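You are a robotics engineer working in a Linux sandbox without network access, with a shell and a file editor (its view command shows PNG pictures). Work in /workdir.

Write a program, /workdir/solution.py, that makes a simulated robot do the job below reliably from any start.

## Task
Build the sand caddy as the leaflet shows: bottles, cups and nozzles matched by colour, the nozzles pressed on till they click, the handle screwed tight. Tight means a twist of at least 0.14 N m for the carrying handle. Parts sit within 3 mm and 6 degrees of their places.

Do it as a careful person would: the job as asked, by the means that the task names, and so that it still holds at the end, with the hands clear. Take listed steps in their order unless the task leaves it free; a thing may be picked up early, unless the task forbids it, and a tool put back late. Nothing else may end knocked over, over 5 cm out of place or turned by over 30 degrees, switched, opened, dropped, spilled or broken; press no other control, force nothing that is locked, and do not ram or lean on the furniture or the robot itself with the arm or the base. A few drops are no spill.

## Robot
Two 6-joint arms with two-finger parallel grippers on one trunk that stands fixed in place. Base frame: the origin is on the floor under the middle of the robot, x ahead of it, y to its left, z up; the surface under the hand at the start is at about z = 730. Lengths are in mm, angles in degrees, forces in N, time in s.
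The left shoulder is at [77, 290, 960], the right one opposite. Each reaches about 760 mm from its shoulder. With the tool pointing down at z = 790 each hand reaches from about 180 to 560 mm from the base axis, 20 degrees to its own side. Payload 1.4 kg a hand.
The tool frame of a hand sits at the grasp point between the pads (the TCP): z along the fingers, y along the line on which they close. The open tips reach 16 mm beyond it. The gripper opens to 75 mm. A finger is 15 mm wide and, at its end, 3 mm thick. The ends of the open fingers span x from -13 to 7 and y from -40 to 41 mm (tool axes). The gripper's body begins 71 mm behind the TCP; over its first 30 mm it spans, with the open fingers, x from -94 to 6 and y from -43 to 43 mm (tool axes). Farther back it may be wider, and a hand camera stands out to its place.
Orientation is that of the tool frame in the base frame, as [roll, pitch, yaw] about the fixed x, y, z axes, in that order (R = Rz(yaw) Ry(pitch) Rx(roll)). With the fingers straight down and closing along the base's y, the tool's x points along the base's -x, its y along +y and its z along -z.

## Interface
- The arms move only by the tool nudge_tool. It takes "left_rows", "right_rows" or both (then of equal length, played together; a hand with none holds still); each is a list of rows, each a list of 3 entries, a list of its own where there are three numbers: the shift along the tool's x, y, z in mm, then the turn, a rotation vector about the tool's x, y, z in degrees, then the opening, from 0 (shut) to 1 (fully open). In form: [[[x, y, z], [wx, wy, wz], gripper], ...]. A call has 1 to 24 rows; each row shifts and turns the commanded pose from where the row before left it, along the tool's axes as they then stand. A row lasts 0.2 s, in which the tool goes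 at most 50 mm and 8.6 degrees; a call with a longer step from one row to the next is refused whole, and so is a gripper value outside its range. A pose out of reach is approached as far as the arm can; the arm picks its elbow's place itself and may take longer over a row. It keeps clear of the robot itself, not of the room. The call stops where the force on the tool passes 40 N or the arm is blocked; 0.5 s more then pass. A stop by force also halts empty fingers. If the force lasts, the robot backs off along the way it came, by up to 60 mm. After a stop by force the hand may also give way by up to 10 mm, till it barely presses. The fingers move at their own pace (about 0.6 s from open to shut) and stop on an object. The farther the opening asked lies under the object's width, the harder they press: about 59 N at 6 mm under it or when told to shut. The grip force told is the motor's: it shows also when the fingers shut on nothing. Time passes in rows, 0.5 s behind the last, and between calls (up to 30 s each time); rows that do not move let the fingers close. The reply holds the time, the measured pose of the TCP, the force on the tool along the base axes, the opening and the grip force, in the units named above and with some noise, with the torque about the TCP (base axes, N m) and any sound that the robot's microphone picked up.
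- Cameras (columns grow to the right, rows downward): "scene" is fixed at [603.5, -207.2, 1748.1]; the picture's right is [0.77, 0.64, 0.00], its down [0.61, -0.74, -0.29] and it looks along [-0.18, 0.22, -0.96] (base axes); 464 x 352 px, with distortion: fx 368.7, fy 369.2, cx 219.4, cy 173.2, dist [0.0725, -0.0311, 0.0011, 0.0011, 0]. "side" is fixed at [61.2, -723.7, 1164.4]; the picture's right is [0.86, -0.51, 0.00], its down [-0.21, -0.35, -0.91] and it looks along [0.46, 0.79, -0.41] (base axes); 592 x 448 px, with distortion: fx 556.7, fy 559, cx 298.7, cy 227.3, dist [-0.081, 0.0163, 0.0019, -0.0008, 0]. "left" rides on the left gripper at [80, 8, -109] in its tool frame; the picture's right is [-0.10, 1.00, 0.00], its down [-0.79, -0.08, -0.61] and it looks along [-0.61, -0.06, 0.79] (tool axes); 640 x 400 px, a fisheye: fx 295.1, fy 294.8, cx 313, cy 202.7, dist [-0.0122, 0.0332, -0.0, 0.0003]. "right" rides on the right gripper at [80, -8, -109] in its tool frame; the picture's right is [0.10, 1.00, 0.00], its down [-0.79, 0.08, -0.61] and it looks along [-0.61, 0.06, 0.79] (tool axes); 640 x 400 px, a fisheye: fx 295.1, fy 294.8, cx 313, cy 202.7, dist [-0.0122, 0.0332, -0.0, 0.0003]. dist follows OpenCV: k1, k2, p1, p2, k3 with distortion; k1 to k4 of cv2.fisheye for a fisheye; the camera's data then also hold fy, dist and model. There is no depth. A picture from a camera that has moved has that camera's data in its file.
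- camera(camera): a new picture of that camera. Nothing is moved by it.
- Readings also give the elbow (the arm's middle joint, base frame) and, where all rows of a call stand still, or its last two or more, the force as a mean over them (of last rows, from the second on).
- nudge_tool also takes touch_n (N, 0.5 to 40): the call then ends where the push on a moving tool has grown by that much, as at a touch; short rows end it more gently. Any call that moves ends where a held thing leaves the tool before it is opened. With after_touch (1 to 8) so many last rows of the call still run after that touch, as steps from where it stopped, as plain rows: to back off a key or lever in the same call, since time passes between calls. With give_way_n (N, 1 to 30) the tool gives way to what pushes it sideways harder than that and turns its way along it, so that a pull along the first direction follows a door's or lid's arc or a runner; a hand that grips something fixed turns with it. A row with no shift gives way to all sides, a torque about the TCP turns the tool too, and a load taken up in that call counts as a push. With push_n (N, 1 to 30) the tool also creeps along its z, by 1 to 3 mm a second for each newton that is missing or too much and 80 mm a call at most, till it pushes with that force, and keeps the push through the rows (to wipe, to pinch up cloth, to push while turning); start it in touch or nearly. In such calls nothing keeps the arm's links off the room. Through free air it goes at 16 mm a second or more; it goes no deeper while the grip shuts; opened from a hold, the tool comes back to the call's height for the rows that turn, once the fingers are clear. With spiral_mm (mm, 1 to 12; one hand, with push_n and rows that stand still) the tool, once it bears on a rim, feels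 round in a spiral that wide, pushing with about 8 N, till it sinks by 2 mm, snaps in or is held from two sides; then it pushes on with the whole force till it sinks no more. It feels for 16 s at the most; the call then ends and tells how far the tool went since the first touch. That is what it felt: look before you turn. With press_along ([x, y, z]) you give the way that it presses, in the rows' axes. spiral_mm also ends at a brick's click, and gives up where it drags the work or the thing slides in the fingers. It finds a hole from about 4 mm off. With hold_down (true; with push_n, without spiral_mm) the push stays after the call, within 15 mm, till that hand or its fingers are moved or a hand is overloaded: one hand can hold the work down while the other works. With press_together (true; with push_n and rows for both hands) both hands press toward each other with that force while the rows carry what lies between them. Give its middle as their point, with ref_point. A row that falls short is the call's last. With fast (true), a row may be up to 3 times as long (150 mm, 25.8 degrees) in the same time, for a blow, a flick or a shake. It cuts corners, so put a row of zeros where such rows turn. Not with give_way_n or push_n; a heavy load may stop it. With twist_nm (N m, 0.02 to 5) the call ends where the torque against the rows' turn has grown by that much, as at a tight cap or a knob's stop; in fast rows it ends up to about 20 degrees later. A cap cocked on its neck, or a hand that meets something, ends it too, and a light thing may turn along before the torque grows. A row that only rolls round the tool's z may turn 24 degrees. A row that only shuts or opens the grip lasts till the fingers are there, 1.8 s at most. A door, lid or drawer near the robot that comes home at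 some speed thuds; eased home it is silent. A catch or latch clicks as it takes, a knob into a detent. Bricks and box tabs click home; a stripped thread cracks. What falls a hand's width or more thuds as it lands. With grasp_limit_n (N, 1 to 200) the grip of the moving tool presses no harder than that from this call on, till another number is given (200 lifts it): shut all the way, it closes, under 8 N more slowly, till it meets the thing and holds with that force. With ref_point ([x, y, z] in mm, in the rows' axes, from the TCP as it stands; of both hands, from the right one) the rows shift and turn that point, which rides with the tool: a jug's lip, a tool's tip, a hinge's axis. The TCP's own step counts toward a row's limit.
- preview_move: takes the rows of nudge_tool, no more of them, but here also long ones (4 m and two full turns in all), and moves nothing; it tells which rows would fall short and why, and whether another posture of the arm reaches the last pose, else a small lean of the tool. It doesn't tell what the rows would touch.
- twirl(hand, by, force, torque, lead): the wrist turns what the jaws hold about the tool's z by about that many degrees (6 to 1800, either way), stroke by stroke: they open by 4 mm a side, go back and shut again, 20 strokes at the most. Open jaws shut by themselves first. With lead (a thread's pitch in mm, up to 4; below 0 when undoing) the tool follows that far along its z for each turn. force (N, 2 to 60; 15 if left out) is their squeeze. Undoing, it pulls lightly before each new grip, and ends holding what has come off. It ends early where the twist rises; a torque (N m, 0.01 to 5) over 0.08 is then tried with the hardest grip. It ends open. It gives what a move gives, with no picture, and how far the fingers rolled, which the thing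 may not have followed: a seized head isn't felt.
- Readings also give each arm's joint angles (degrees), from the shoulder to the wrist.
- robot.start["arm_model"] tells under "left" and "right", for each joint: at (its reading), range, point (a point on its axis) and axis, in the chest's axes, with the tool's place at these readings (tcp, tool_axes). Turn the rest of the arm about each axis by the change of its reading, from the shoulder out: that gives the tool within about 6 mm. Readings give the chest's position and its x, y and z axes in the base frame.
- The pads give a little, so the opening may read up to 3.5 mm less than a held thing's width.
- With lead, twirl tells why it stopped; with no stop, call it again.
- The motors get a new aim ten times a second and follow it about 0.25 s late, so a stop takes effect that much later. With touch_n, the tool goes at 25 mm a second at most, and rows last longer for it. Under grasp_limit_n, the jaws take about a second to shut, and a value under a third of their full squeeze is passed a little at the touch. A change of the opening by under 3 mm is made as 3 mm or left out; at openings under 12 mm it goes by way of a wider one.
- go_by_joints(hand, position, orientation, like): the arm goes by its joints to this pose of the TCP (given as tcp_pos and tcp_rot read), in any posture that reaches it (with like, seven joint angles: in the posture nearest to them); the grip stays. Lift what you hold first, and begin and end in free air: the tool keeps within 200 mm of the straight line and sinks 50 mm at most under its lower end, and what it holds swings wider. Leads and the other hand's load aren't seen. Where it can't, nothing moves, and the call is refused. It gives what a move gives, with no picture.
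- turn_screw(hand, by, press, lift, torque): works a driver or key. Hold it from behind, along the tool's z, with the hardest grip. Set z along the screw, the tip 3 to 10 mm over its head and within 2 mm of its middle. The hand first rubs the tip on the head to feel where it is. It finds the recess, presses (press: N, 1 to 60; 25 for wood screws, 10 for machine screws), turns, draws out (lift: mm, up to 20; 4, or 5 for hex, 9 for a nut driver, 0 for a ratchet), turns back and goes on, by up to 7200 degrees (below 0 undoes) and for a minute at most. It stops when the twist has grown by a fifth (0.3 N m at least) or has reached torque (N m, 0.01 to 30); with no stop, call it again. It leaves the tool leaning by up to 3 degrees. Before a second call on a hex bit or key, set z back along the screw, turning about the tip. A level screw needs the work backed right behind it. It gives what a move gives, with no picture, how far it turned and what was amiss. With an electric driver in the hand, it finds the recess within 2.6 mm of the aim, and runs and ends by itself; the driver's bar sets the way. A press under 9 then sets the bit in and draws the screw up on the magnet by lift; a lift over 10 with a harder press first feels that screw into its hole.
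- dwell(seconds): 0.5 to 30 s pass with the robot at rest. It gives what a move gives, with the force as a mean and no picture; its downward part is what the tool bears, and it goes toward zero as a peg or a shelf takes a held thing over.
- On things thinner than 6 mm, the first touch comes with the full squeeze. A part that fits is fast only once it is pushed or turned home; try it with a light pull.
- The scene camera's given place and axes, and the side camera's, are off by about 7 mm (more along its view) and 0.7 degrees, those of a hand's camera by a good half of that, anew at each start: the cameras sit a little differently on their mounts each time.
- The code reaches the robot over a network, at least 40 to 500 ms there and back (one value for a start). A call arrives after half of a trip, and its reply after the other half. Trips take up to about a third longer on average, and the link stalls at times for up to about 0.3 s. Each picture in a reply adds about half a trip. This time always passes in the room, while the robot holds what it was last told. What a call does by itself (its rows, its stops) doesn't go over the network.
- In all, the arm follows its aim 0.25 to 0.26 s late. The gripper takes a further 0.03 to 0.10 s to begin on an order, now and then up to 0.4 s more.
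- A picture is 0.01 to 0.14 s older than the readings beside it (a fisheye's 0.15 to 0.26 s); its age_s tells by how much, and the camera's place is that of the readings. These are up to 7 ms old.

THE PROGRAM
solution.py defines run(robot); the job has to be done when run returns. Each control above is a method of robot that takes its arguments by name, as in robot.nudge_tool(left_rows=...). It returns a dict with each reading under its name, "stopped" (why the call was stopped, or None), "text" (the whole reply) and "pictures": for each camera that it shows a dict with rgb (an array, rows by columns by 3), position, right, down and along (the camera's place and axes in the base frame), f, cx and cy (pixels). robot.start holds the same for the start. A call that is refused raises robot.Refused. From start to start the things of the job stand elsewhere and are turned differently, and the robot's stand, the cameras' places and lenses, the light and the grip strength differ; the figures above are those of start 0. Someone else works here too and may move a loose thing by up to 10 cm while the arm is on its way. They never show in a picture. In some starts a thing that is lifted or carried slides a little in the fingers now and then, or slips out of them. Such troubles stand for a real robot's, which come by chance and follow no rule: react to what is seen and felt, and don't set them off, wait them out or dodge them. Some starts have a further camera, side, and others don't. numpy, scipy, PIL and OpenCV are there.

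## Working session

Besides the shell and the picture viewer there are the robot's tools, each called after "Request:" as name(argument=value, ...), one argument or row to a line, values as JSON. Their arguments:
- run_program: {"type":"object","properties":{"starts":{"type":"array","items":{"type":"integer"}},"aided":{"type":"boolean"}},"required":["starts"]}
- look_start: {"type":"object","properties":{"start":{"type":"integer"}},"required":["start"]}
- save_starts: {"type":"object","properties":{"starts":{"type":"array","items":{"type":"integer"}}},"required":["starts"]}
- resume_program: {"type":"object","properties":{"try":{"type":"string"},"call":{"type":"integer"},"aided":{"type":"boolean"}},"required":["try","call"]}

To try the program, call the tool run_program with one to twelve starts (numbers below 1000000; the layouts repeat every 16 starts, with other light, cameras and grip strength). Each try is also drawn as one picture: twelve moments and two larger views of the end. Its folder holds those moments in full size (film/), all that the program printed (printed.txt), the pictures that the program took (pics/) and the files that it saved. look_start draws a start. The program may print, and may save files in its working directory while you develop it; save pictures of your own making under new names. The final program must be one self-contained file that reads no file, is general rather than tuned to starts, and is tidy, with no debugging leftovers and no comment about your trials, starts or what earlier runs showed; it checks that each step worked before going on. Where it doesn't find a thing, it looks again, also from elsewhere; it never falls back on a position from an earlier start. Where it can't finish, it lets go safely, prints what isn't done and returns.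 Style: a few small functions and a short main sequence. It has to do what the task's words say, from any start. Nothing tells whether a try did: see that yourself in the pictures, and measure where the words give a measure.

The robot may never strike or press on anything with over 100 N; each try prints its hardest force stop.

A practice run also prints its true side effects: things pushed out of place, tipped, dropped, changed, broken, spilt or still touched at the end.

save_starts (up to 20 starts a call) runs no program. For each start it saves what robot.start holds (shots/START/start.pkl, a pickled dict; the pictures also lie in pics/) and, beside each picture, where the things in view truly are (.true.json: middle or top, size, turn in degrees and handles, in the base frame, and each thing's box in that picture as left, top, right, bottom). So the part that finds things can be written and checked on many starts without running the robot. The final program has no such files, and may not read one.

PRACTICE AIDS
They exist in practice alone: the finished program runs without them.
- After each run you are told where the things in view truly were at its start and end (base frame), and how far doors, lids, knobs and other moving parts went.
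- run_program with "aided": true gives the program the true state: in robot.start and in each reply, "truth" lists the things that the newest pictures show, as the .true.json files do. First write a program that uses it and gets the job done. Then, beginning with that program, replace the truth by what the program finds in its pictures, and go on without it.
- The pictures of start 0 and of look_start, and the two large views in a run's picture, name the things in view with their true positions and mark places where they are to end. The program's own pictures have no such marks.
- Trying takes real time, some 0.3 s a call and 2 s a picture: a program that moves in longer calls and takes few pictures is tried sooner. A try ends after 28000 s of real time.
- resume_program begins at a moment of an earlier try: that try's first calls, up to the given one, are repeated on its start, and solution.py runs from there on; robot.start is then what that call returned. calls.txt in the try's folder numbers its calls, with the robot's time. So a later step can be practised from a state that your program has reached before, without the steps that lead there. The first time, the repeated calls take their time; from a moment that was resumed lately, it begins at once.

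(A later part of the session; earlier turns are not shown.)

```bash
cd /workdir && cat src/c_arm.py src/d_scene.py
```

```text
# ---------------------------------------------------------------- the arms

JOINTS = [0, 1, 3, 4, 5, 6]
FRICTION = np.array([0.27, 0.8, 0.65, 0.5, 0.45, 0.38])  # how far a moving joint trails its command
STIFFNESS = np.radians([80, 80, 80, 11, 11, 11])  # N m for a degree of trailing
PLAY = np.array([0.15, 0, 0, 0, 0.08, 0.08])  # how far a link trails its motor
# an arm's unknown errors: its base's pose, its joints' zeros, its sag, its hand's pose, and the hand's passing error
BASE, ZEROS, SAG, HAND, PASSING = slice(0, 6), slice(6, 12), slice(12, 15), slice(15, 21), slice(21, 27)
ERROR_SPREAD = np.array([15, 15, 4, 0.6, 0.8, 3, 0.1, 0.8, 0.8, 3, 2, 1.5, 0.3, 0.2, 0.3,
                         0.7, 0.5, 0.7, 0.2, 0.25, 0.2, 0.4, 0.5, 0.4, 0.1, 0.1, 0.1])
GIVE = 0.15  # mm that the hand gives, unread, for a newton
ELBOW_BEND = 38  # the least bend at which the elbow still steers well
STAND_FRONT, STAND_TOP = 168, 876  # the hand has to stay before or above the robot's stand
TRAYS_FRONT, TRAYS_TOP = 345, TABLE + 19  # and, but for its fingers, before or above the trays
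# the hand's rails, motor, camera and camera boom
HAND_BULK = np.vstack([block((-94, -75, -95), (8, 75, -62)), block((-90, -45, -240), (0, 45, -95), 25),
                       block((62, -26, -128), (98, 26, -92)), block((0, -10, -130), (62, 10, -110))])


class Arm:
    """One arm: its kinematics, its calibration against the pictures, and its moves."""

    def __init__(self, robot, side, things):
        self.robot, self.side, self.things = robot, side, things
        start, model = robot.start, robot.start["arm_model"][side]
        chest = pose(Rotation.from_matrix(np.transpose(start["chest axes"])).as_matrix(), start["chest position"])
        self.zero, self.limits = np.array(model["at"])[JOINTS], np.array(model["range"])[JOINTS]
        self.points = apply(chest, model["point"])[JOINTS]
        self.axes = np.array(model["axis"])[JOINTS] @ chest[:3, :3].T
        self.axes /= norm(self.axes, axis=1, keepdims=True)
        self.home = chest @ pose(Rotation.from_matrix(np.transpose(model["tool_axes"])).as_matrix(), model["tcp"])
        self.base = self.points[0]
        self.errors, self.doubt = np.zeros(len(ERROR_SPREAD)), np.diag(ERROR_SPREAD ** 2)
        self.motors = self.links = self.zero
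        self.trim, self.clicked, self.other = np.zeros(6), False, None
        self.read(start)
        self.command, self.grip = self.motors, 1.0
        camera = start["pictures"][side]
        axes = Rotation.from_matrix(np.transpose([camera["right"], camera["down"], camera["along"]])).as_matrix()
        self.mount = inv(self.chain(self.motors)[0]) @ pose(axes, camera["position"])

    def chain(self, angles):
        """The tool's pose at these joint angles, with each joint's axis and point."""
        link, axes, points = np.eye(4), [], []
        for axis, point, angle in zip(self.axes, self.points, angles - self.zero):
            axes.append(link[:3, :3] @ axis)
            points.append(apply(link, point))
            turn = pose(axis * angle)
            turn[:3, 3] = point - turn[:3, :3] @ point
            link = link @ turn
        return link @ self.home, np.array(axes), np.array(points)

    def jacobian(self, angles):
        """The tool's shift (mm) and turn for a radian of each joint."""
        tool, axes, points = self.chain(angles)
        return np.vstack([np.cross(axes, tool[:3, 3] - points).T, axes.T])

    def true(self, links, errors=None):
        """Where the hand truly is when its links are at these angles."""
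        errors = self.errors if errors is None else errors
        upper, fore, wrist = np.radians(np.cumsum(links[1:4]))
        sag = np.r_[0, errors[SAG] * [np.sin(upper), np.sin(fore), np.sin(wrist)], 0, 0]
        stand = pose(errors[BASE][3:], self.base + errors[BASE][:3]) @ pose(at=-self.base)
        return stand @ self.chain(links + errors[ZEROS] + sag)[0] @ step(errors[HAND] + errors[PASSING])

    @property
    def pose(self):
        return self.true(self.links)

    @property
    def load(self):
        return next((thing for thing in self.things if thing.carrier is self), None)

    def grips(self, thing):
        return abs(self.opening - thing.width) < 5

    def solve(self, goal, near=None, model=None):
        """The joint angles that put the hand at a pose, or None."""
        angles, weights = self.links if near is None else near, np.array([1, 1, 1, 200, 200, 200])
        for _ in range(30):
            tool = (model or self.true)(angles)
            miss = np.r_[goal[:3, 3] - tool[:3, 3], np.radians(change(goal @ inv(tool))[3:])] * weights
            if np.abs(miss).max() < 0.02:
                return angles
            slopes = self.jacobian(angles) * weights[:, None]
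            turn = np.degrees(np.linalg.solve(slopes.T @ slopes + 20 * np.eye(6), slopes.T @ miss))
            angles = np.clip(angles + turn * min(1, 25 / np.abs(turn).max()), *(self.limits + [2, -2]).T)
        return None

    def reaches(self, goal):
        bulk, angles = apply(goal, HAND_BULK), self.solve(goal)
        floor = np.select([bulk[:, 0] < STAND_FRONT, bulk[:, 0] > TRAYS_FRONT], [STAND_TOP, TRAYS_TOP], TABLE + 4)
        return angles is not None and angles[2] > ELBOW_BEND and (bulk[:, 2] > floor).all()

    def may_go(self, goal):
        """Ask the robot whether it would go to a pose."""
        row = change(inv(self.chain(self.command)[0]) @ self.chain(self.solve(goal))[0])
        rows = {f"{self.side}_rows": [[row[:3].tolist(), row[3:].tolist(), self.grip]]}
        return "fall short" not in self.robot.preview_move(**rows)["text"]

    def read(self, reply):
        side = self.side
        tool = pose(Rotation.from_euler("xyz", reply[f"{side}_tcp_rot"], degrees=True).as_matrix(), reply[f"{side}_tcp_pos"])
        rounded = np.array(reply[f"{side}_joint angles"])[JOINTS]
        exact = self.solve(tool, rounded, lambda angles: self.chain(angles)[0])
        self.motors = rounded if exact is None else exact
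        self.links = np.clip(self.links, self.motors - PLAY, self.motors + PLAY)
        self.opening, self.squeeze = reply[f"{side}_opening"], reply[f"{side}_grasp_force"]
        self.force, self.torque = np.array(reply[f"{side}_wrist_force"]), np.array(reply[f"{side}_torque"])
        self.clicked |= "snap" in reply["text"] or "click" in reply["text"]

    def send(self, commands, rest=2, **options):
        """Play joint commands, one a row, and then rest for some rows. Tells whether they ran without a stop."""
        tools, rows = [self.chain(angles)[0] for angles in [self.command, *commands]], []
        for here, there in zip(tools, tools[1:]):
            whole = change(inv(here) @ there)
            count = int(max(norm(whole[:3]) / 48, norm(whole[3:]) / 8.4)) + 1
            for index in range(count):
                row = change(inv(between(here, there, index / count)) @ between(here, there, (index + 1) / count))
                rows.append([row[:3].tolist(), row[3:].tolist(), self.grip])
        rows += [[[0, 0, 0], [0, 0, 0], self.grip]] * rest
        for first in range(0, len(rows), 24):
            reply = self.robot.nudge_tool(**{f"{self.side}_rows": rows[first:first + 24]}, **options)
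            self.read(reply)
            stopped = reply["stopped"] or "out of reach" in reply["text"]
            if stopped:
                self.anchor()
                break
        else:
            self.command = commands[-1] if commands else self.command
        if self.load and not self.grips(self.load):
            raise Failure(f"the {self.load.name} has slipped out of the fingers")
        return not stopped

    def anchor(self):
        """Command the pose that the arm is in: that takes all push out of it, and makes its command known."""
        tool, self.command = self.chain(self.motors)[0], self.motors
        angles = Rotation.from_matrix(tool[:3, :3]).as_euler("xyz", degrees=True)
        with suppress(self.robot.Refused):
            self.read(self.robot.go_by_joints(hand=self.side, position=tool[:3, 3].tolist(), orientation=angles.tolist()))

    def follow(self, path, rest=2, **options):
        """Take the hand through true poses, one a row, each joint led by as much as its friction holds it back."""
        links, commands = self.links, []
        lead = np.clip(self.command - links - self.trim, -1.5 * FRICTION - PLAY, 1.5 * FRICTION + PLAY)
        for goal in path:
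            ahead = self.solve(goal, links)
            if ahead is None:
                raise Failure(f"the {self.side} hand can't reach {goal[:3, 3].round()}")
            lead = lead + (np.sign(ahead - links) * (FRICTION + PLAY) - lead) * (1 - np.exp(-np.abs(ahead - links) / 0.7))
            self.trim = self.trim * np.exp(-norm(ahead - links) / 25)
            commands.append(ahead + lead + self.trim)
            links = ahead
        return self.send(commands, rest, **options)

    def lead_for(self, force, point):
        """How far the command must lead the joints to press with a force at a point (in the tool's frame)."""
        here = apply(self.pose, point)
        slopes = np.array([apply(self.true(self.links + 0.1 * unit), point) - here for unit in np.eye(6)]) / np.radians(0.1)
        return slopes @ force / 1000 / STIFFNESS

    def glide(self, *goals, pace=30, rest=2, **options):
        """Move in straight lines through true poses, at so many mm a row."""
        path = [self.pose]
        for goal in goals:
            start, whole = path[-1], change(inv(path[-1]) @ goal)
            count = int(max(norm(whole[:3]) / pace, norm(whole[3:]) / 6.5)) + 1
            path += [between(start, goal, (index + 1) / count) for index in range(count)]
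        return self.follow(path[1:], rest, **options)

    def settle(self, goal, point=(0, 0, 0), within=1.5):
        """Correct till a point (in the tool's frame) is that near to where the goal pose has it, trimming joints that hang."""
        for _ in range(4):
            if norm((apply(self.pose, point) - apply(goal, point)) * [1, 1, 0.6]) > within:
                before = self.solve(goal) - self.links
                self.glide(goal, pace=12, rest=1)
                miss = self.solve(goal) - self.links
                self.trim = self.trim + np.clip(0.5 * miss, -0.4, 0.4) * (miss * before > 0.6 * before ** 2)

    def set_opening(self, width, **options):
        self.grip = float(np.clip(width / 75, 0, 1))
        self.send([], rest=2, **options)

    def picture(self):
        """A picture from the hand's camera, once the arm has come to rest."""
        for _ in range(5):
            before = self.pose
            self.send([], rest=1)
            if norm(change(inv(before) @ self.pose)) < 1:
                break
        picture = Picture(self.robot.camera(camera=self.side)["pictures"][self.side])
        picture.hide_gripper(inv(self.mount), self.opening)
        return picture

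    def bearing(self, point):
        return np.degrees(np.arctan2(point[1] - self.base[1], point[0] - self.base[0]))

    def within_reach(self, goal):
        """The pose, drawn toward the arm's base (or raised clear of the stand) as far as it has to be."""
        inward = (self.base - goal[:3, 3]) * [1, 1, 0]
        for distance in range(0, 200, 8):
            for way in (inward / norm(inward), UP):
                if self.reaches(shifted(goal, way * distance)):
                    return shifted(goal, way * distance)
        raise Failure(f"the {self.side} hand can't get near {goal[:3, 3].round()}")

    def calibrate_mount(self):
        for attempt in range(3):
            picture = Picture((self.robot.camera(camera=self.side) if attempt else self.robot.start)["pictures"][self.side])
            mount, match = find_mount(picture, self.mount, self.opening)
            if match > 0.6:
                self.mount = mount
                return
            self.glide(shifted(self.pose, (-15, 0, 15)))
        raise Failure(f"the {self.side} camera doesn't show its fingers")


# ---------------------------------------------------------------- seeing where things are

# how far a thing may be from where it is thought to be: shifts and turns (a carried thing's in its own axes)
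STILL = (0, 0, 0, 0, 0, 0)
RESTING, LYING = (2, 2, 0.5, 0, 0, 0), (2, 2, 1, 1, 1, 4)
ROUGH, LYING_ROUGH = (12, 12, 2, 0, 0, 0), (12, 12, 2, 3, 3, 20)
FOOT_RESTING, FOOT_ROUGH = (1.5, 1.5, 0, 0, 0, 1), (12, 12, 0, 0, 0, 8)
SEATED, HELD, SLID = (0.8, 0.8, 0, 0, 0, 0), (2, 0.5, 1, 1, 2, 0), (5, 1, 5, 2, 8, 0)
# what counts as seen: the least number of border points, and the share of them that has to lie on edges
SEEN = {"foot": (100, 0.55), "bottle": (55, 0.42), "nozzle": (25, 0.6), "handle": (70, 0.55)}
NEAR, FAR = (6, 4, 2.5, 2), (16, 11, 7, 4, 2.5, 2)  # how many pixels an edge is sought from its border, round by round


class Sighting:
    """One picture fitted with the arm's errors and the places of some things ({thing: spread}) as unknowns.

    The first of these things is the one sought; with a guess, the fit takes it from that place.
    """

    def __init__(self, arm, picture, loose, reaches=NEAR, guess=None):
        self.arm, self.sought = arm, next(iter(loose))
        self.loose = {thing: np.flatnonzero(spread) for thing, spread in loose.items()}
        self.before = {thing: thing.place for thing in arm.things if thing.place is not None}
        if guess is not None:
            self.before[self.sought] = guess
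        spreads = np.concatenate([np.array(spread, float)[self.loose[thing]] for thing, spread in loose.items()])
        mean = np.r_[arm.errors, 0 * spreads]
        covariance = np.diag(np.r_[0 * arm.errors, spreads ** 2])
        covariance[:len(arm.errors), :len(arm.errors)] = arm.doubt
        mean[PASSING] = covariance[PASSING] = covariance[:, PASSING] = 0
        covariance[PASSING, PASSING] = np.diag(ERROR_SPREAD[PASSING] ** 2)

        def borders(x):
            scene = dict(zip(self.before, self.in_camera(x, self.before)))
            return [outline(picture, scene, thing) for thing in loose]

        self.x, self.covariance, counts = fit(picture, borders, lambda x: self.in_camera(x, loose), mean, covariance, reaches)
        self.match = {thing: matched / max(shown, SEEN[thing.kind][0]) for thing, (shown, matched) in zip(loose, counts)}
        for thing, where in zip(loose, self.in_camera(self.x, loose)):
            if thing.kind == "bottle" and thing.carrier is None and sand_colour(picture, where) != thing.colour:
                self.match[thing] = 0
        self.score = self.match[self.sought]

    def places(self, x):
        places, first = dict(self.before), len(self.arm.errors)
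        for thing, free in self.loose.items():
            move = np.zeros(6)
            move[free] = x[first:first + len(free)]
            middle = places[thing] @ pose(at=UP * thing.height / 2)
            axes = middle if thing.carrier else pose(at=middle[:3, 3])
            places[thing], first = axes @ step(move) @ inv(axes) @ places[thing], first + len(free)
        return places

    def in_camera(self, x, things):
        hand, places = self.arm.true(self.arm.links, x[:len(self.arm.errors)]), self.places(x)

        def where(thing):
            if not isinstance(thing, Thing):
                return hand if thing is self.arm else pose() if thing is None else thing.pose
            return where(thing.carrier) @ places[thing]

        back = inv(hand @ self.arm.mount)
        return [back @ where(thing) for thing in things]

    def sees(self, thing):
        return self.match[thing] > SEEN[thing.kind][1]

    def accept(self):
        """Take over the fit if it shows the thing sought. Tells whether it does."""
        if self.sees(self.sought):
            count, places = len(self.arm.errors), self.places(self.x)
            for thing in filter(self.sees, self.loose):
                thing.place = places[thing]
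            self.arm.errors, self.arm.doubt = self.x[:count], self.covariance[:count, :count]
        return self.sees(self.sought)


def best_of(sightings):
    return max(sightings, key=lambda sighting: sighting.score)


def look(arm, loose, reaches=NEAR):
    return Sighting(arm, arm.picture(), loose, reaches).accept()


def on_plane(arm, picture, pixel, height):
    """Where a pixel's ray meets a level plane; None if that is not on the table's reachable part."""
    camera = arm.pose @ arm.mount
    ray = camera[:3, :3] @ picture.ray(pixel)
    if ray[2] > -0.1:
        return None
    point = camera[:3, 3] + ray * (height - camera[2, 3]) / ray[2]
    return point if 150 < point[0] < 680 else None


def guess_foot(arm, picture, height):
    """The foot's pose from the ring of coloured patches at a height above the table, or None."""
    spots = {colour: [point[:2] for point in (on_plane(arm, picture, middle, TABLE + height) for middle, _ in picture.blobs(colour)[:8])
                      if point is not None] for colour in COLOURS}
    cups = {colour: complex(*cup_place(colour)[:2, 3]) for colour in COLOURS}
    spots = [(cups[colour], complex(*spot)) for colour in COLOURS for spot in spots[colour]]
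    best = []
    for cup_a, spot_a in spots:
        for cup_b, spot_b in spots:
            if cup_a != cup_b and abs(abs(spot_b - spot_a) / abs(cup_b - cup_a) - 1) < 0.2:
                turn = (spot_b - spot_a) / (cup_b - cup_a)
                agree = [(cup, spot) for cup, spot in spots if abs(spot_a + (cup - cup_a) * turn - spot) < 17]
                best = max(best, agree, key=lambda pairs: len({cup for cup, _ in pairs}))
    if len({cup for cup, _ in best}) < 4:
        return None
    cups, spots = np.array(best).T
    turn = np.angle(np.vdot(cups - cups.mean(), spots - spots.mean()))
    middle = spots.mean() - cups.mean() * np.exp(1j * turn)
    return pose((0, 0, np.degrees(turn)), (middle.real, middle.imag, TABLE))


def colour_patches(arm, picture, thing):
    """Poses in which a thing may stand or, if it is upset, lie: judged by the patches of its colour."""
    poses = []
    for middle, _ in picture.blobs(thing.paint)[:8]:
        for lean in (0, *thing.leans) if thing.upset else (0,):
            point = on_plane(arm, picture, middle, TABLE + (thing.radius if lean else 0.4 * thing.height))
            if point is not None and norm(point - arm.pose[:3, 3]) < 400:
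                poses += [thing.resting(point, lean, heading) for heading in range(0, 360, 30 if lean else 360)]
    return poses


def shaft_edges(arm, picture, handle):
    """Poses in which the handle may stand, judged by the contrast along both its sides."""
    back, profile = inv(arm.pose @ arm.mount), handle.surfaces[0][0].points
    heights = np.linspace(20, 145, 12)
    radii = np.interp(heights, profile[:, 1], profile[:, 0])[:, None]
    feet = np.array([(x, y, TABLE + 3) for x in range(200, 660, 4) for y in range(-600, 200, 3)], np.float32)
    middles = apply(back, feet[:, None] + heights[:, None] * UP)
    across = np.cross(middles, back[:3, 2])
    across /= norm(across, axis=2, keepdims=True)
    score = 1
    for side in (-1, 1):
        inner, outer = (picture.pixels(middles + side * (radii + by) * across) for by in (-2.5, 2.5))
        shown = picture.sample(inner, picture.clear) & picture.sample(outer, picture.clear)
        inner, outer = picture.sample(inner), picture.sample(outer)
        score = score * (np.minimum(norm(inner - outer, axis=2), 30) * likeness(inner, "wood") * shown).mean(1)
    poses = []
    for _ in range(3):
        poses.append(pose(at=feet[score.argmax()]))
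        score = score * (norm(feet - feet[score.argmax()], axis=1) > 25)
    return poses


def lies(place):
    return lean_of(place) > 45


def spot(arm, picture, thing):
    """Place a loose thing by a picture: where it was, or else anywhere. Tells whether it shows."""
    if thing.place is not None and Sighting(arm, picture, {thing: LYING if lies(thing.place) else RESTING}, FAR).accept():
        return True
    others = [other for other in arm.things if other is not thing and other.place is not None]
    guesses = [guess for guess in (shaft_edges if thing.kind == "handle" else colour_patches)(arm, picture, thing)
               if all(norm((other.middle - apply(guess, UP * thing.height / 2))[:2]) > other.radius for other in others)]
    if thing.upset:
        guesses.append(thing.base.pose @ thing.home)
    sightings = [Sighting(arm, picture, {thing: LYING_ROUGH if lies(guess) else ROUGH}, FAR, guess) for guess in guesses]
    return bool(sightings) and best_of(sightings).accept()


def survey(arm, wanted):
    """Place the wanted things, and the other loose parts in view, by a new picture. Returns the ones that show."""
    picture, back = arm.picture(), inv(arm.pose @ arm.mount)
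    loose = [thing for thing in arm.things if thing.base and thing.carrier is None]
    in_view = [thing for thing in loose if thing.place is not None and thing not in wanted
               and picture.shows(picture.pixels(apply(back, [thing.middle])))[0] and norm(apply(back, thing.middle)) < 400]
    return [thing for thing in [*wanted, *in_view] if spot(arm, picture, thing)]
```

```bash
cd /workdir && cat src/e_handling.py src/f_task.py
```

```text
# ---------------------------------------------------------------- moving among the things

BLADE = np.linspace(FINGER, np.roll(FINGER, 1, axis=0), 4).reshape(-1, 3)
GRIP_HEIGHT = {"bottle": 58, "nozzle": 21, "handle": 146}  # where the grasp point goes, above a standing thing's bottom
PINCHED = {"bottle": 54, "nozzle": 6, "handle": 143}  # where along its axis the pads take it
LIFT = {"bottle": (90, 85), "nozzle": (40, 45), "handle": (25, 105)}  # the room needed above where it stood and its seat
RIGHTING = {"bottle": 14, "nozzle": 38, "handle": 0}  # a lean from which it falls back onto its bottom
SLACK = 18  # how much wider than a thing the fingers open


def clearance(arm, tool, opening, ignored=None):
    """How far the hand at a pose, with its load, stays from the other things."""
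    blade = BLADE + [0, opening / 2, 0]
    points = [HAND_BULK, blade, blade * [1, -1, 1]]
    if arm.load:
        half = 0.8 * arm.load.radius
        points.append(apply(arm.load.place, block((-half, -half, 0), (half, half, arm.load.height))))
    points, least = apply(tool, np.vstack(points)), np.inf
    for thing in arm.things:
        if thing.place is not None and thing.carrier is not arm and thing is not ignored:
            local = apply(inv(thing.pose), points)
            gaps = np.c_[norm(local[:, :2], axis=1) - thing.radius, np.maximum(local[:, 2] - thing.height, -local[:, 2])]
            least = min(least, (norm(np.maximum(gaps, 0), axis=1) + np.minimum(gaps.max(1), 0)).min())
    return least


def cross_over(arm, goal, floor):
    """Go up, across and down to a pose, as low as the things on the way allow, but not under the floor."""
    start = arm.pose
    for height in np.arange(max(start[2, 3], goal[2, 3], floor), TABLE + 340, 15):
        ends = [arm.within_reach(shifted(end, UP * (height - end[2, 3]))) for end in (start, goal)]
        first, last = (arm.solve(end) for end in ends)
        gaps = [clearance(arm, arm.true(angles), arm.opening) for angles in np.linspace(first, last, 25)]
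        if min(gaps) >= min(20, gaps[0] - 2, gaps[-1] - 2) > 5:
            break
    count = int(max(norm((ends[1] - ends[0])[:3, 3]) / 26, np.abs(last - first).max() / 4.5)) + 1
    eased = (1 - np.cos(np.linspace(0, np.pi, count + 1))) / 2
    if not arm.glide(*[arm.true(first + (last - first) * part) for part in eased], goal, pace=44):
        raise Failure(f"the {arm.side} hand was stopped on its way")


def park(arm):
    berth = pointing(0, 10, (300, 1.1 * arm.base[1], TABLE + 240))
    if norm(change(inv(berth) @ arm.pose)) > 30:
        cross_over(arm, berth, TABLE + 240)


def travel(arm, goal, floor=TABLE):
    """Go to a pose, with the other arm out of the way."""
    park(arm.other)
    cross_over(arm, goal, floor)


def view(arm, point, height, tilt=15, turn=0):
    """A hand pose at a height above the table from which the camera looks at a point just beyond the fingertips."""
    tool = pointing(arm.bearing(point) + turn, tilt, (*point[:2], TABLE + height))
    return arm.within_reach(shifted(tool, tool[:3, 0] * [1, 1, 0] * 0.35 * height))


def search(arm, *wanted):
    """Look over the table from one place after another, the arm's own side first, till some things are found."""
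    for looker in (arm, arm.other, arm, arm.other):
        for x, y in ((540, 310), (330, 330), (520, 130), (330, 130), (330, 520), (520, 490)):
            point = (x, np.sign(looker.base[1]) * y)
            travel(looker, view(looker, point, 225, 5, -looker.bearing(point)), TABLE + 225)
            found = survey(looker, wanted)
            wanted = [thing for thing in wanted if thing not in found]
            if not wanted:
                return
        for thing in wanted:
            thing.upset = True
    raise Failure(f"the {wanted[0].name} is nowhere to be seen")


def clearest(arm, options, thing, rise, ignored=None):
    """Of (cost, pose) options for handling a thing, the best one to come down to: clear of others and within reach."""
    def worth(option):
        cost, tool = option
        return min(18, *(clearance(arm, shifted(tool, UP * up), thing.width + SLACK, ignored) for up in (0, 25, 50))) - cost

    for _, tool in sorted(options, key=worth, reverse=True):
        if arm.reaches(tool) and arm.reaches(shifted(tool, UP * rise)) and arm.may_go(tool):
            return tool
    raise Failure(f"the {arm.side} hand finds no way to reach with the {thing.name}")


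def standing_grasps(arm, thing):
    """Grasps with their costs, which are high where the thing could not be put on its seat that way."""
    def placeable(tilt):
        over = thing.seat + UP * GRIP_HEIGHT[thing.kind]
        tools = (pointing(arm.bearing(over) + turn, tilt, over) for turn in (0, 40, -40, 80, -80))
        return any(arm.reaches(tool) and arm.reaches(shifted(tool, UP * LIFT[thing.kind][1])) for tool in tools)

    point = apply(thing.pose, UP * GRIP_HEIGHT[thing.kind])
    costs = {tilt: 0.3 * abs(tilt - 12) + (0 if placeable(tilt) else 20) for tilt in (-5, 3, 12, 18, 24, 30, 36)}
    return [(cost + 0.05 * abs(turn), pointing(arm.bearing(point) + turn, tilt, point))
            for tilt, cost in costs.items() for turn in range(-80, 81, 20)]


def lying_grasps(thing):
    """Grasps across a lying thing with their costs, which are low where the hand has little to turn to stand it up."""
    point, (x, y, _) = apply(thing.pose, UP * PINCHED[thing.kind]), thing.pose[:3, 2]
    options = []
    for heading, way in ((np.degrees(np.arctan2(y, x)), -1), (np.degrees(np.arctan2(-y, -x)), 1)):
        for tilt in range(-32, 45, 4):
            for askew in (0, 15, -15, 30, -30):
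                tool = pointing(heading + askew, tilt, point) @ pose(at=(0, 0, thing.radius - 21))
                options.append((0.2 * (44 - way * tilt + abs(askew)), tool))
    return options


def grip(arm, thing, grasp):
    """Go to a grasp and shut the fingers, which centres the thing between them. Tells whether they hold it."""
    arm.glide(grasp, pace=10)
    arm.settle(grasp, within=1.4)
    arm.set_opening(0)
    if not arm.grips(thing):
        arm.set_opening(thing.width + SLACK)
        return False
    seen, pinched = inv(arm.pose) @ thing.pose, UP * PINCHED[thing.kind]
    pitch = np.degrees(np.arctan2(seen[0, 2], seen[2, 2]))
    thing.carrier, thing.place = arm, pose((0, pitch, 0), apply(seen, pinched) * [1, 0, 1]) @ pose(at=-pinched)
    return True


def let_go(arm, thing, place, carrier=None):
    thing.carrier, thing.place = carrier, place
    arm.set_opening(thing.width + SLACK)
    arm.glide(arm.within_reach(shifted(arm.pose, UP * (thing.height - GRIP_HEIGHT[thing.kind] + 36))))


def pick_up(arm, thing):
    """Look at a thing from near by and, if it is where it was, pick it up. Tells whether the hand has it."""
    planned, fallen = thing.pose, lies(thing.pose)
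    options = lying_grasps(thing) if fallen else standing_grasps(arm, thing)
    grasp = clearest(arm, options, thing, 50 if fallen else LIFT[thing.kind][0], thing)
    arm.grip = (thing.width + SLACK) / 75
    travel(arm, shifted(grasp, UP * (thing.height - GRIP_HEIGHT[thing.kind] + 32)))
    if thing not in survey(arm, [thing]):
        thing.place = None
        return False
    ends = UP * [[0], [thing.height]]
    if norm(apply(thing.pose, ends) - apply(planned, ends), axis=1).max() > 12:
        return False
    moved = apply(thing.pose, UP * PINCHED[thing.kind]) - apply(planned, UP * PINCHED[thing.kind])
    if not grip(arm, thing, shifted(grasp, moved)):
        thing.place, thing.upset = None, True
        return False
    arm.glide(shifted(arm.pose, UP * 25), pace=10, rest=0)
    return True


def set_down(arm, thing):
    """Put the held thing on the bare table: standing if the hand can turn that far, else lying handy for that."""
    righting, lying = RIGHTING[thing.kind], thing.leans[0]
    points = [np.array([x, np.sign(arm.base[1]) * y]) for x in (260, 295) for y in range(200, 540, 80)]
    options = [(0.2 * abs(lean), thing.resting(point, lean, arm.bearing(point) + turn, TABLE) @ inv(thing.place))
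               for lean in {0, righting / 2, -righting / 2, righting, -righting, lying, -lying}
               for turn in (80, -80, 45, -45, 0) for point in points]
    tool = clearest(arm, options, thing, 50)
    travel(arm, shifted(tool, UP * 30), TABLE + 110)
    arm.glide(shifted(tool, -2 * UP), pace=4)
    where = tool @ thing.place
    let_go(arm, thing, where if lies(where) else thing.resting(thing.middle, floor=TABLE))


def take(arm, thing):
    """Get a thing upright into the hand that is nearer to it. Returns that arm."""
    for _ in range(10):
        if thing.place is None:
            search(arm, thing)
        if norm(thing.middle - arm.base) > norm(thing.middle - arm.other.base) + 60:
            arm = arm.other
        if pick_up(arm, thing):
            if not lies(thing.pose):
                return arm
            set_down(arm, thing)
    raise Failure(f"the {thing.name} could not be taken")


def holding(thing, at, heading):
    """The hand pose that has the held thing upright with its bottom at a point."""
    hand = inv(thing.place)
    return pose((0, 0, heading - heading_of(hand)), at) @ hand


# ---------------------------------------------------------------- the job

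WORK_X = 310  # where both arms reach all of the foot
UPRIGHT_WRIST = 10.4  # the tilt that puts the wrist right above the grasp point
TIGHT = 0.17  # N m over the twist of the freely turning handle


def find_foot(arm, foot):
    """Place the foot, looking from one place after another."""
    known = [] if foot.place is None else [foot.place[:2, 3]]
    for point in (*known, (470, 0), (330, 0), (470, 140), (470, -140)):
        travel(arm, view(arm, point, 230, 10), TABLE + 230)
        picture = arm.picture()
        for guess in (*(guess_foot(arm, picture, height) for height in (24, 50, 92)), foot.place):
            if guess is not None and Sighting(arm, picture, {foot: FOOT_ROUGH}, FAR, guess).accept():
                return
    raise Failure("the foot is nowhere to be seen")


def calibrate(arm, foot):
    """Learn the arm's errors from views of the foot, which also gives both arms one frame."""
    known = foot.place
    find_foot(arm, foot)
    if norm((foot.place - known)[:3, 3]) < 60 and abs(change(known @ inv(foot.place))[5]) < 10:
        stand = pose(at=-arm.base) @ known @ inv(foot.place) @ pose(at=arm.base)
        arm.errors[BASE] = change(stand @ step(arm.errors[BASE]))
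        foot.put(known)
    for height, tilt, turn in ((130, 15, 35), (90, 30, 0), (130, 15, -35), (200, 5, 0)):
        travel(arm, view(arm, foot.place[:3, 3], height, tilt, turn))
        if not look(arm, {foot: STILL}, FAR):
            find_foot(arm, foot)


def drag(arm, foot, goal):
    """Slide the gripped foot toward a point, as far as the hand can go and keeps hold of it, and let it go."""
    foot.put(foot.pose, arm)
    grasp, start = arm.pose, foot.pose[:3, 3]
    with suppress(Failure):
        for count in range(24):
            way, come = (goal - foot.pose[:3, 3]) * [1, 1, 0], (foot.pose[:3, 3] - start) * [1, 1, 0]
            ahead = shifted(grasp, come + way * min(1, (18 if count < 5 else 30) / norm(way)))
            if norm(way) < 8 or not (arm.reaches(ahead) and arm.may_go(ahead)):
                break
            lead = arm.command - arm.links
            arm.send([arm.solve(between(arm.pose, ahead, part)) + lead for part in (0.5, 1)], rest=1)
    arm.anchor()
    foot.put(pose((0, 0, heading_of(foot.pose)), (*foot.pose[:2, 3], TABLE)))
    if arm.grips(foot):
        arm.set_opening(foot.width + 14)


def draw_near(arm, foot):
    """Take the foot by the collar of its stud and bring it to where both arms can work on it."""
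    goal = np.array([WORK_X, 0.55 * foot.place[1, 3], TABLE])
    for _ in range(6):
        middle = foot.place[:3, 3]
        if norm(middle - goal) < 25:
            return
        collar = middle + UP * (COLLAR_TOP - 1)
        grasps = [pointing(arm.bearing(middle), tilt, collar) @ pose(at=(0, 0, -12)) for tilt in range(15, 45, 5)]
        grasp = clearest(arm, list(enumerate(grasps)), foot, 30, foot)
        arm.grip = (foot.width + 14) / 75
        travel(arm, shifted(grasp, UP * 30))
        if look(arm, {foot: FOOT_RESTING}):
            grasp = shifted(grasp, foot.place[:3, 3] - middle)
            arm.glide(grasp, pace=12)
            arm.settle(grasp)
            arm.set_opening(0)
            drag(arm, foot, goal)
            arm.glide(shifted(arm.pose, UP * 60))
        find_foot(arm, foot)
    raise Failure("the foot could not be drawn near")


def set_up(left, right, foot):
    """Calibrate both arms and bring the foot within their reach."""
    for arm in (right, left):
        arm.anchor()
        arm.calibrate_mount()
        park(arm)
    find_foot(left, foot)
    near = min(left, right, key=lambda arm: norm(arm.base - foot.place[:3, 3]))
    calibrate(near, foot)
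    draw_near(near, foot)
    calibrate(near.other, foot)


def sees_both(arm, thing, foot):
    """Place the held thing, which may have slid in the fingers, and the foot by one picture."""
    picture, below = arm.picture(), {thing.base: SEATED, foot: FOOT_RESTING}
    sighting = Sighting(arm, picture, {thing: HELD, **below})
    if sighting.score < SEEN[thing.kind][1] + 0.3:
        pinched = pose(at=UP * PINCHED[thing.kind])
        slides = [(0, 0, 0), *np.diag([8, 8, 12]), *np.diag([-8, -8, -12])]
        guesses = [thing.place @ pinched @ pose((0, pitch, 0), (x, 0, z)) @ inv(pinched) for x, z, pitch in slides]
        slid = best_of(Sighting(arm, picture, {thing: SLID, **below}, FAR, guess) for guess in guesses)
        sighting = slid if slid.score > sighting.score + 0.1 else sighting
    return sighting.sees(foot) and sighting.accept()


def offer(arm, thing, foot):
    """Carry the held thing to just above its seat, checking both on the way. Returns the hand's heading."""
    for _ in range(3):
        options = [(0.05 * abs(turn), holding(thing, thing.seat, arm.bearing(thing.seat) + turn)) for turn in range(-100, 101, 20)]
        heading = heading_of(clearest(arm, options, thing, LIFT[thing.kind][1], thing.base))
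        for height in (LIFT[thing.kind][1], thing.entry + 12):
            travel(arm, holding(thing, thing.seat + UP * height, heading))
            if not sees_both(arm, thing, foot):
                break
        else:
            return heading
        find_foot(arm, foot)
    raise Failure(f"the {thing.name} could not be brought to its place")


def lower(arm, thing, heading, aim):
    """Lower the held thing onto a point and let it bear there lightly. Returns how far below the point it has sunk."""
    bottom = thing.place[:3, 3]
    arm.glide(holding(thing, aim + UP * 5, heading), pace=5, rest=1)
    arm.settle(holding(thing, aim + UP * 4, heading), bottom, 1.2)
    arm.glide(holding(thing, aim - UP, heading), pace=2, rest=0)
    arm.send([arm.command + arm.lead_for(-UP * force, bottom) for force in (2.5, 5)])
    return aim[2] - thing.pose[2, 3] - GIVE * arm.force[2]


def enter(arm, thing, foot):
    """Set the held thing into its seat. A touch on the rim tells what the camera can't: how far away the thing is."""
    for _ in range(3):
        heading = offer(arm, thing, foot)
        axes, rim = pose((0, 0, heading))[:3, :3], thing.seat + UP * thing.entry
        sunk = lower(arm, thing, heading, rim + axes @ (0, 5, 0))
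        sight = (thing.pose - arm.pose @ arm.mount)[:3, 3]
        if abs(sunk) < 5:
            thing.put(shifted(thing.pose, sight * sunk / sight[2]), arm)
            for aside in ((0, 0, 0), (0, 0, 0), (1.3, 0, 0), (-1.3, 0, 0), (0, 1.3, 0), (0, -1.3, 0)):
                if lower(arm, thing, heading, rim + axes @ aside) > 1.5:
                    return heading
        arm.glide(shifted(arm.pose, UP * 15))
    raise Failure(f"the {thing.name} doesn't go in")


def slide_in(arm, thing, foot, short=0):
    """Enter the held thing and slide it down till it is at most so far short of its seat."""
    heading = enter(arm, thing, foot)
    arm.glide(holding(thing, thing.seat + UP * (short - 3), heading), pace=4)
    if (thing.pose[:3, 3] - thing.seat)[2] > short + 3:
        arm.glide(holding(thing, thing.seat + UP * (thing.entry + 12), heading), pace=4)
        raise Failure(f"the {thing.name} doesn't slide down")


def leave(arm, thing, foot):
    """Let go of a part that is on, and see that it sits in its place."""
    let_go(arm, thing, thing.home, thing.base)
    for turn in (None, 25, -25):
        if turn:
            travel(arm, view(arm, thing.seat, thing.seat[2] - TABLE + thing.height + 45, 20, turn))
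        sighting = Sighting(arm, arm.picture(), {thing: SEATED, foot: FOOT_RESTING})
        sighting.accept()
        if sighting.score > 0.8 * SEEN[thing.kind][1]:
            return
    thing.put(None)
    raise Failure(f"the {thing.name} isn't in its place")


def seat_bottle(arm, bottle, foot):
    slide_in(arm, bottle, foot)
    leave(arm, bottle, foot)


def press(arm, nozzle, heading):
    """Press the held nozzle down, harder and harder, and ease off. Tells whether it clicked."""
    arm.clicked = False
    for force in (10, 16, 21, 26, 30, 34):
        if not arm.clicked:
            arm.send([arm.links + arm.lead_for(-UP * force, nozzle.place[:3, 3])], rest=3)
    arm.glide(holding(nozzle, nozzle.seat, heading), pace=2)
    return arm.clicked


def press_nozzle(arm, nozzle, foot):
    """Without a click the nozzle is taken higher up, lest the fingertips bear on the bottle, and pressed again."""
    heading = enter(arm, nozzle, foot)
    for _ in range(4):
        if press(arm, nozzle, heading):
            break
        nozzle.carrier, nozzle.place = nozzle.base, shifted(nozzle.home, UP * 2)
        arm.set_opening(nozzle.width + 7)
        if not grip(arm, nozzle, pose(arm.pose[:3, :3], apply(nozzle.pose, UP * (GRIP_HEIGHT["nozzle"] + 1)))):
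            break
    leave(arm, nozzle, foot)
    if not arm.clicked:
        raise Failure(f"the {nozzle.name} doesn't click")


def swing(arm, point, turn):
    """Turn the hand about the vertical through a point, to a heading so far from the arm's bearing."""
    bearing = arm.bearing(point)
    now = (heading_of(arm.pose) - bearing + 180) % 360 - 180
    turns = np.linspace(now, turn, int(abs(turn - now) / 7.6) + 2)[1:]
    if not arm.follow([pointing(bearing + angle, UPRIGHT_WRIST, point) for angle in turns]):
        raise Failure("the hand was stopped in a stroke")
    return pointing(bearing + turn, UPRIGHT_WRIST, point)


def tighten(arm, handle):
    """Turn the handle, stroke by stroke, till its twist has risen. The grip is light enough to slip then."""
    knob, twists = apply(handle.pose, UP * (GRIP_HEIGHT["handle"] - 3)), []
    for squeeze in [23] * 7 + [27] * 3:
        arm.set_opening(handle.width + SLACK)
        arm.settle(swing(arm, knob, 90))
        arm.set_opening(0, grasp_limit_n=squeeze)
        arm.send([], rest=3)
        for turn in (45, 0, -45, -90):
            swing(arm, knob - 2 * UP, turn)
            twists.append(arm.torque[2])
            if twists[-1] - np.median(twists) > TIGHT and arm.grips(handle):
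                swing(arm, knob - 2 * UP, turn - 8)
                return True
    return False


def screw_handle(arm, handle, foot):
    slide_in(arm, handle, foot, THREAD)
    handle.carrier, handle.place = foot, shifted(handle.home, UP * THREAD / 2)
    tight = tighten(arm, handle)
    leave(arm, handle, foot)
    if not tight:
        raise Failure("the handle doesn't get tight")


def free_hand(arm):
    """Set down what the hand holds. If that is gone, it and its neighbours may have fallen over."""
    thing = arm.load
    with suppress(Failure):
        if thing and arm.grips(thing):
            set_down(arm, thing)
    if arm.load and not arm.grips(thing):
        thing.put(None)
        for part in arm.things:
            part.upset = True


def put_on(arm, thing, foot):
    """Take a part and fix it in its place, beginning again after a mishap."""
    fix = {"bottle": seat_bottle, "nozzle": press_nozzle, "handle": screw_handle}[thing.kind]
    for _ in range(6):
        try:
            return fix(thing.carrier or take(arm, thing), thing, foot)
        except (Failure, arm.robot.Refused) as trouble:
            if thing.carrier is thing.base:
                raise
            print(f"Trying again: {trouble}")
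            free_hand(thing.carrier or arm)
    raise Failure(f"the {thing.name} could not be put on")


def run(robot):
    foot, bottles, nozzles, handle = make_parts()
    parts = [*bottles, *nozzles, handle]
    left, right = (Arm(robot, side, [foot, *parts]) for side in ("left", "right"))
    left.other, right.other = right, left
    try:
        set_up(left, right, foot)
        search(right, *nozzles, handle)
        search(left, *bottles)
        for part in parts:
            put_on(left if part in bottles else right, part, foot)
        print("The sand caddy is built.")
    except (Failure, robot.Refused) as trouble:
        missing = [part.name for part in parts if part.carrier is not part.base]
        print(f"Stopped: {trouble}. Not put on: {', '.join(missing) or 'nothing'}.")
    for arm in (left, right):
        with suppress(Failure, robot.Refused):
            free_hand(arm)
            park(arm)
```

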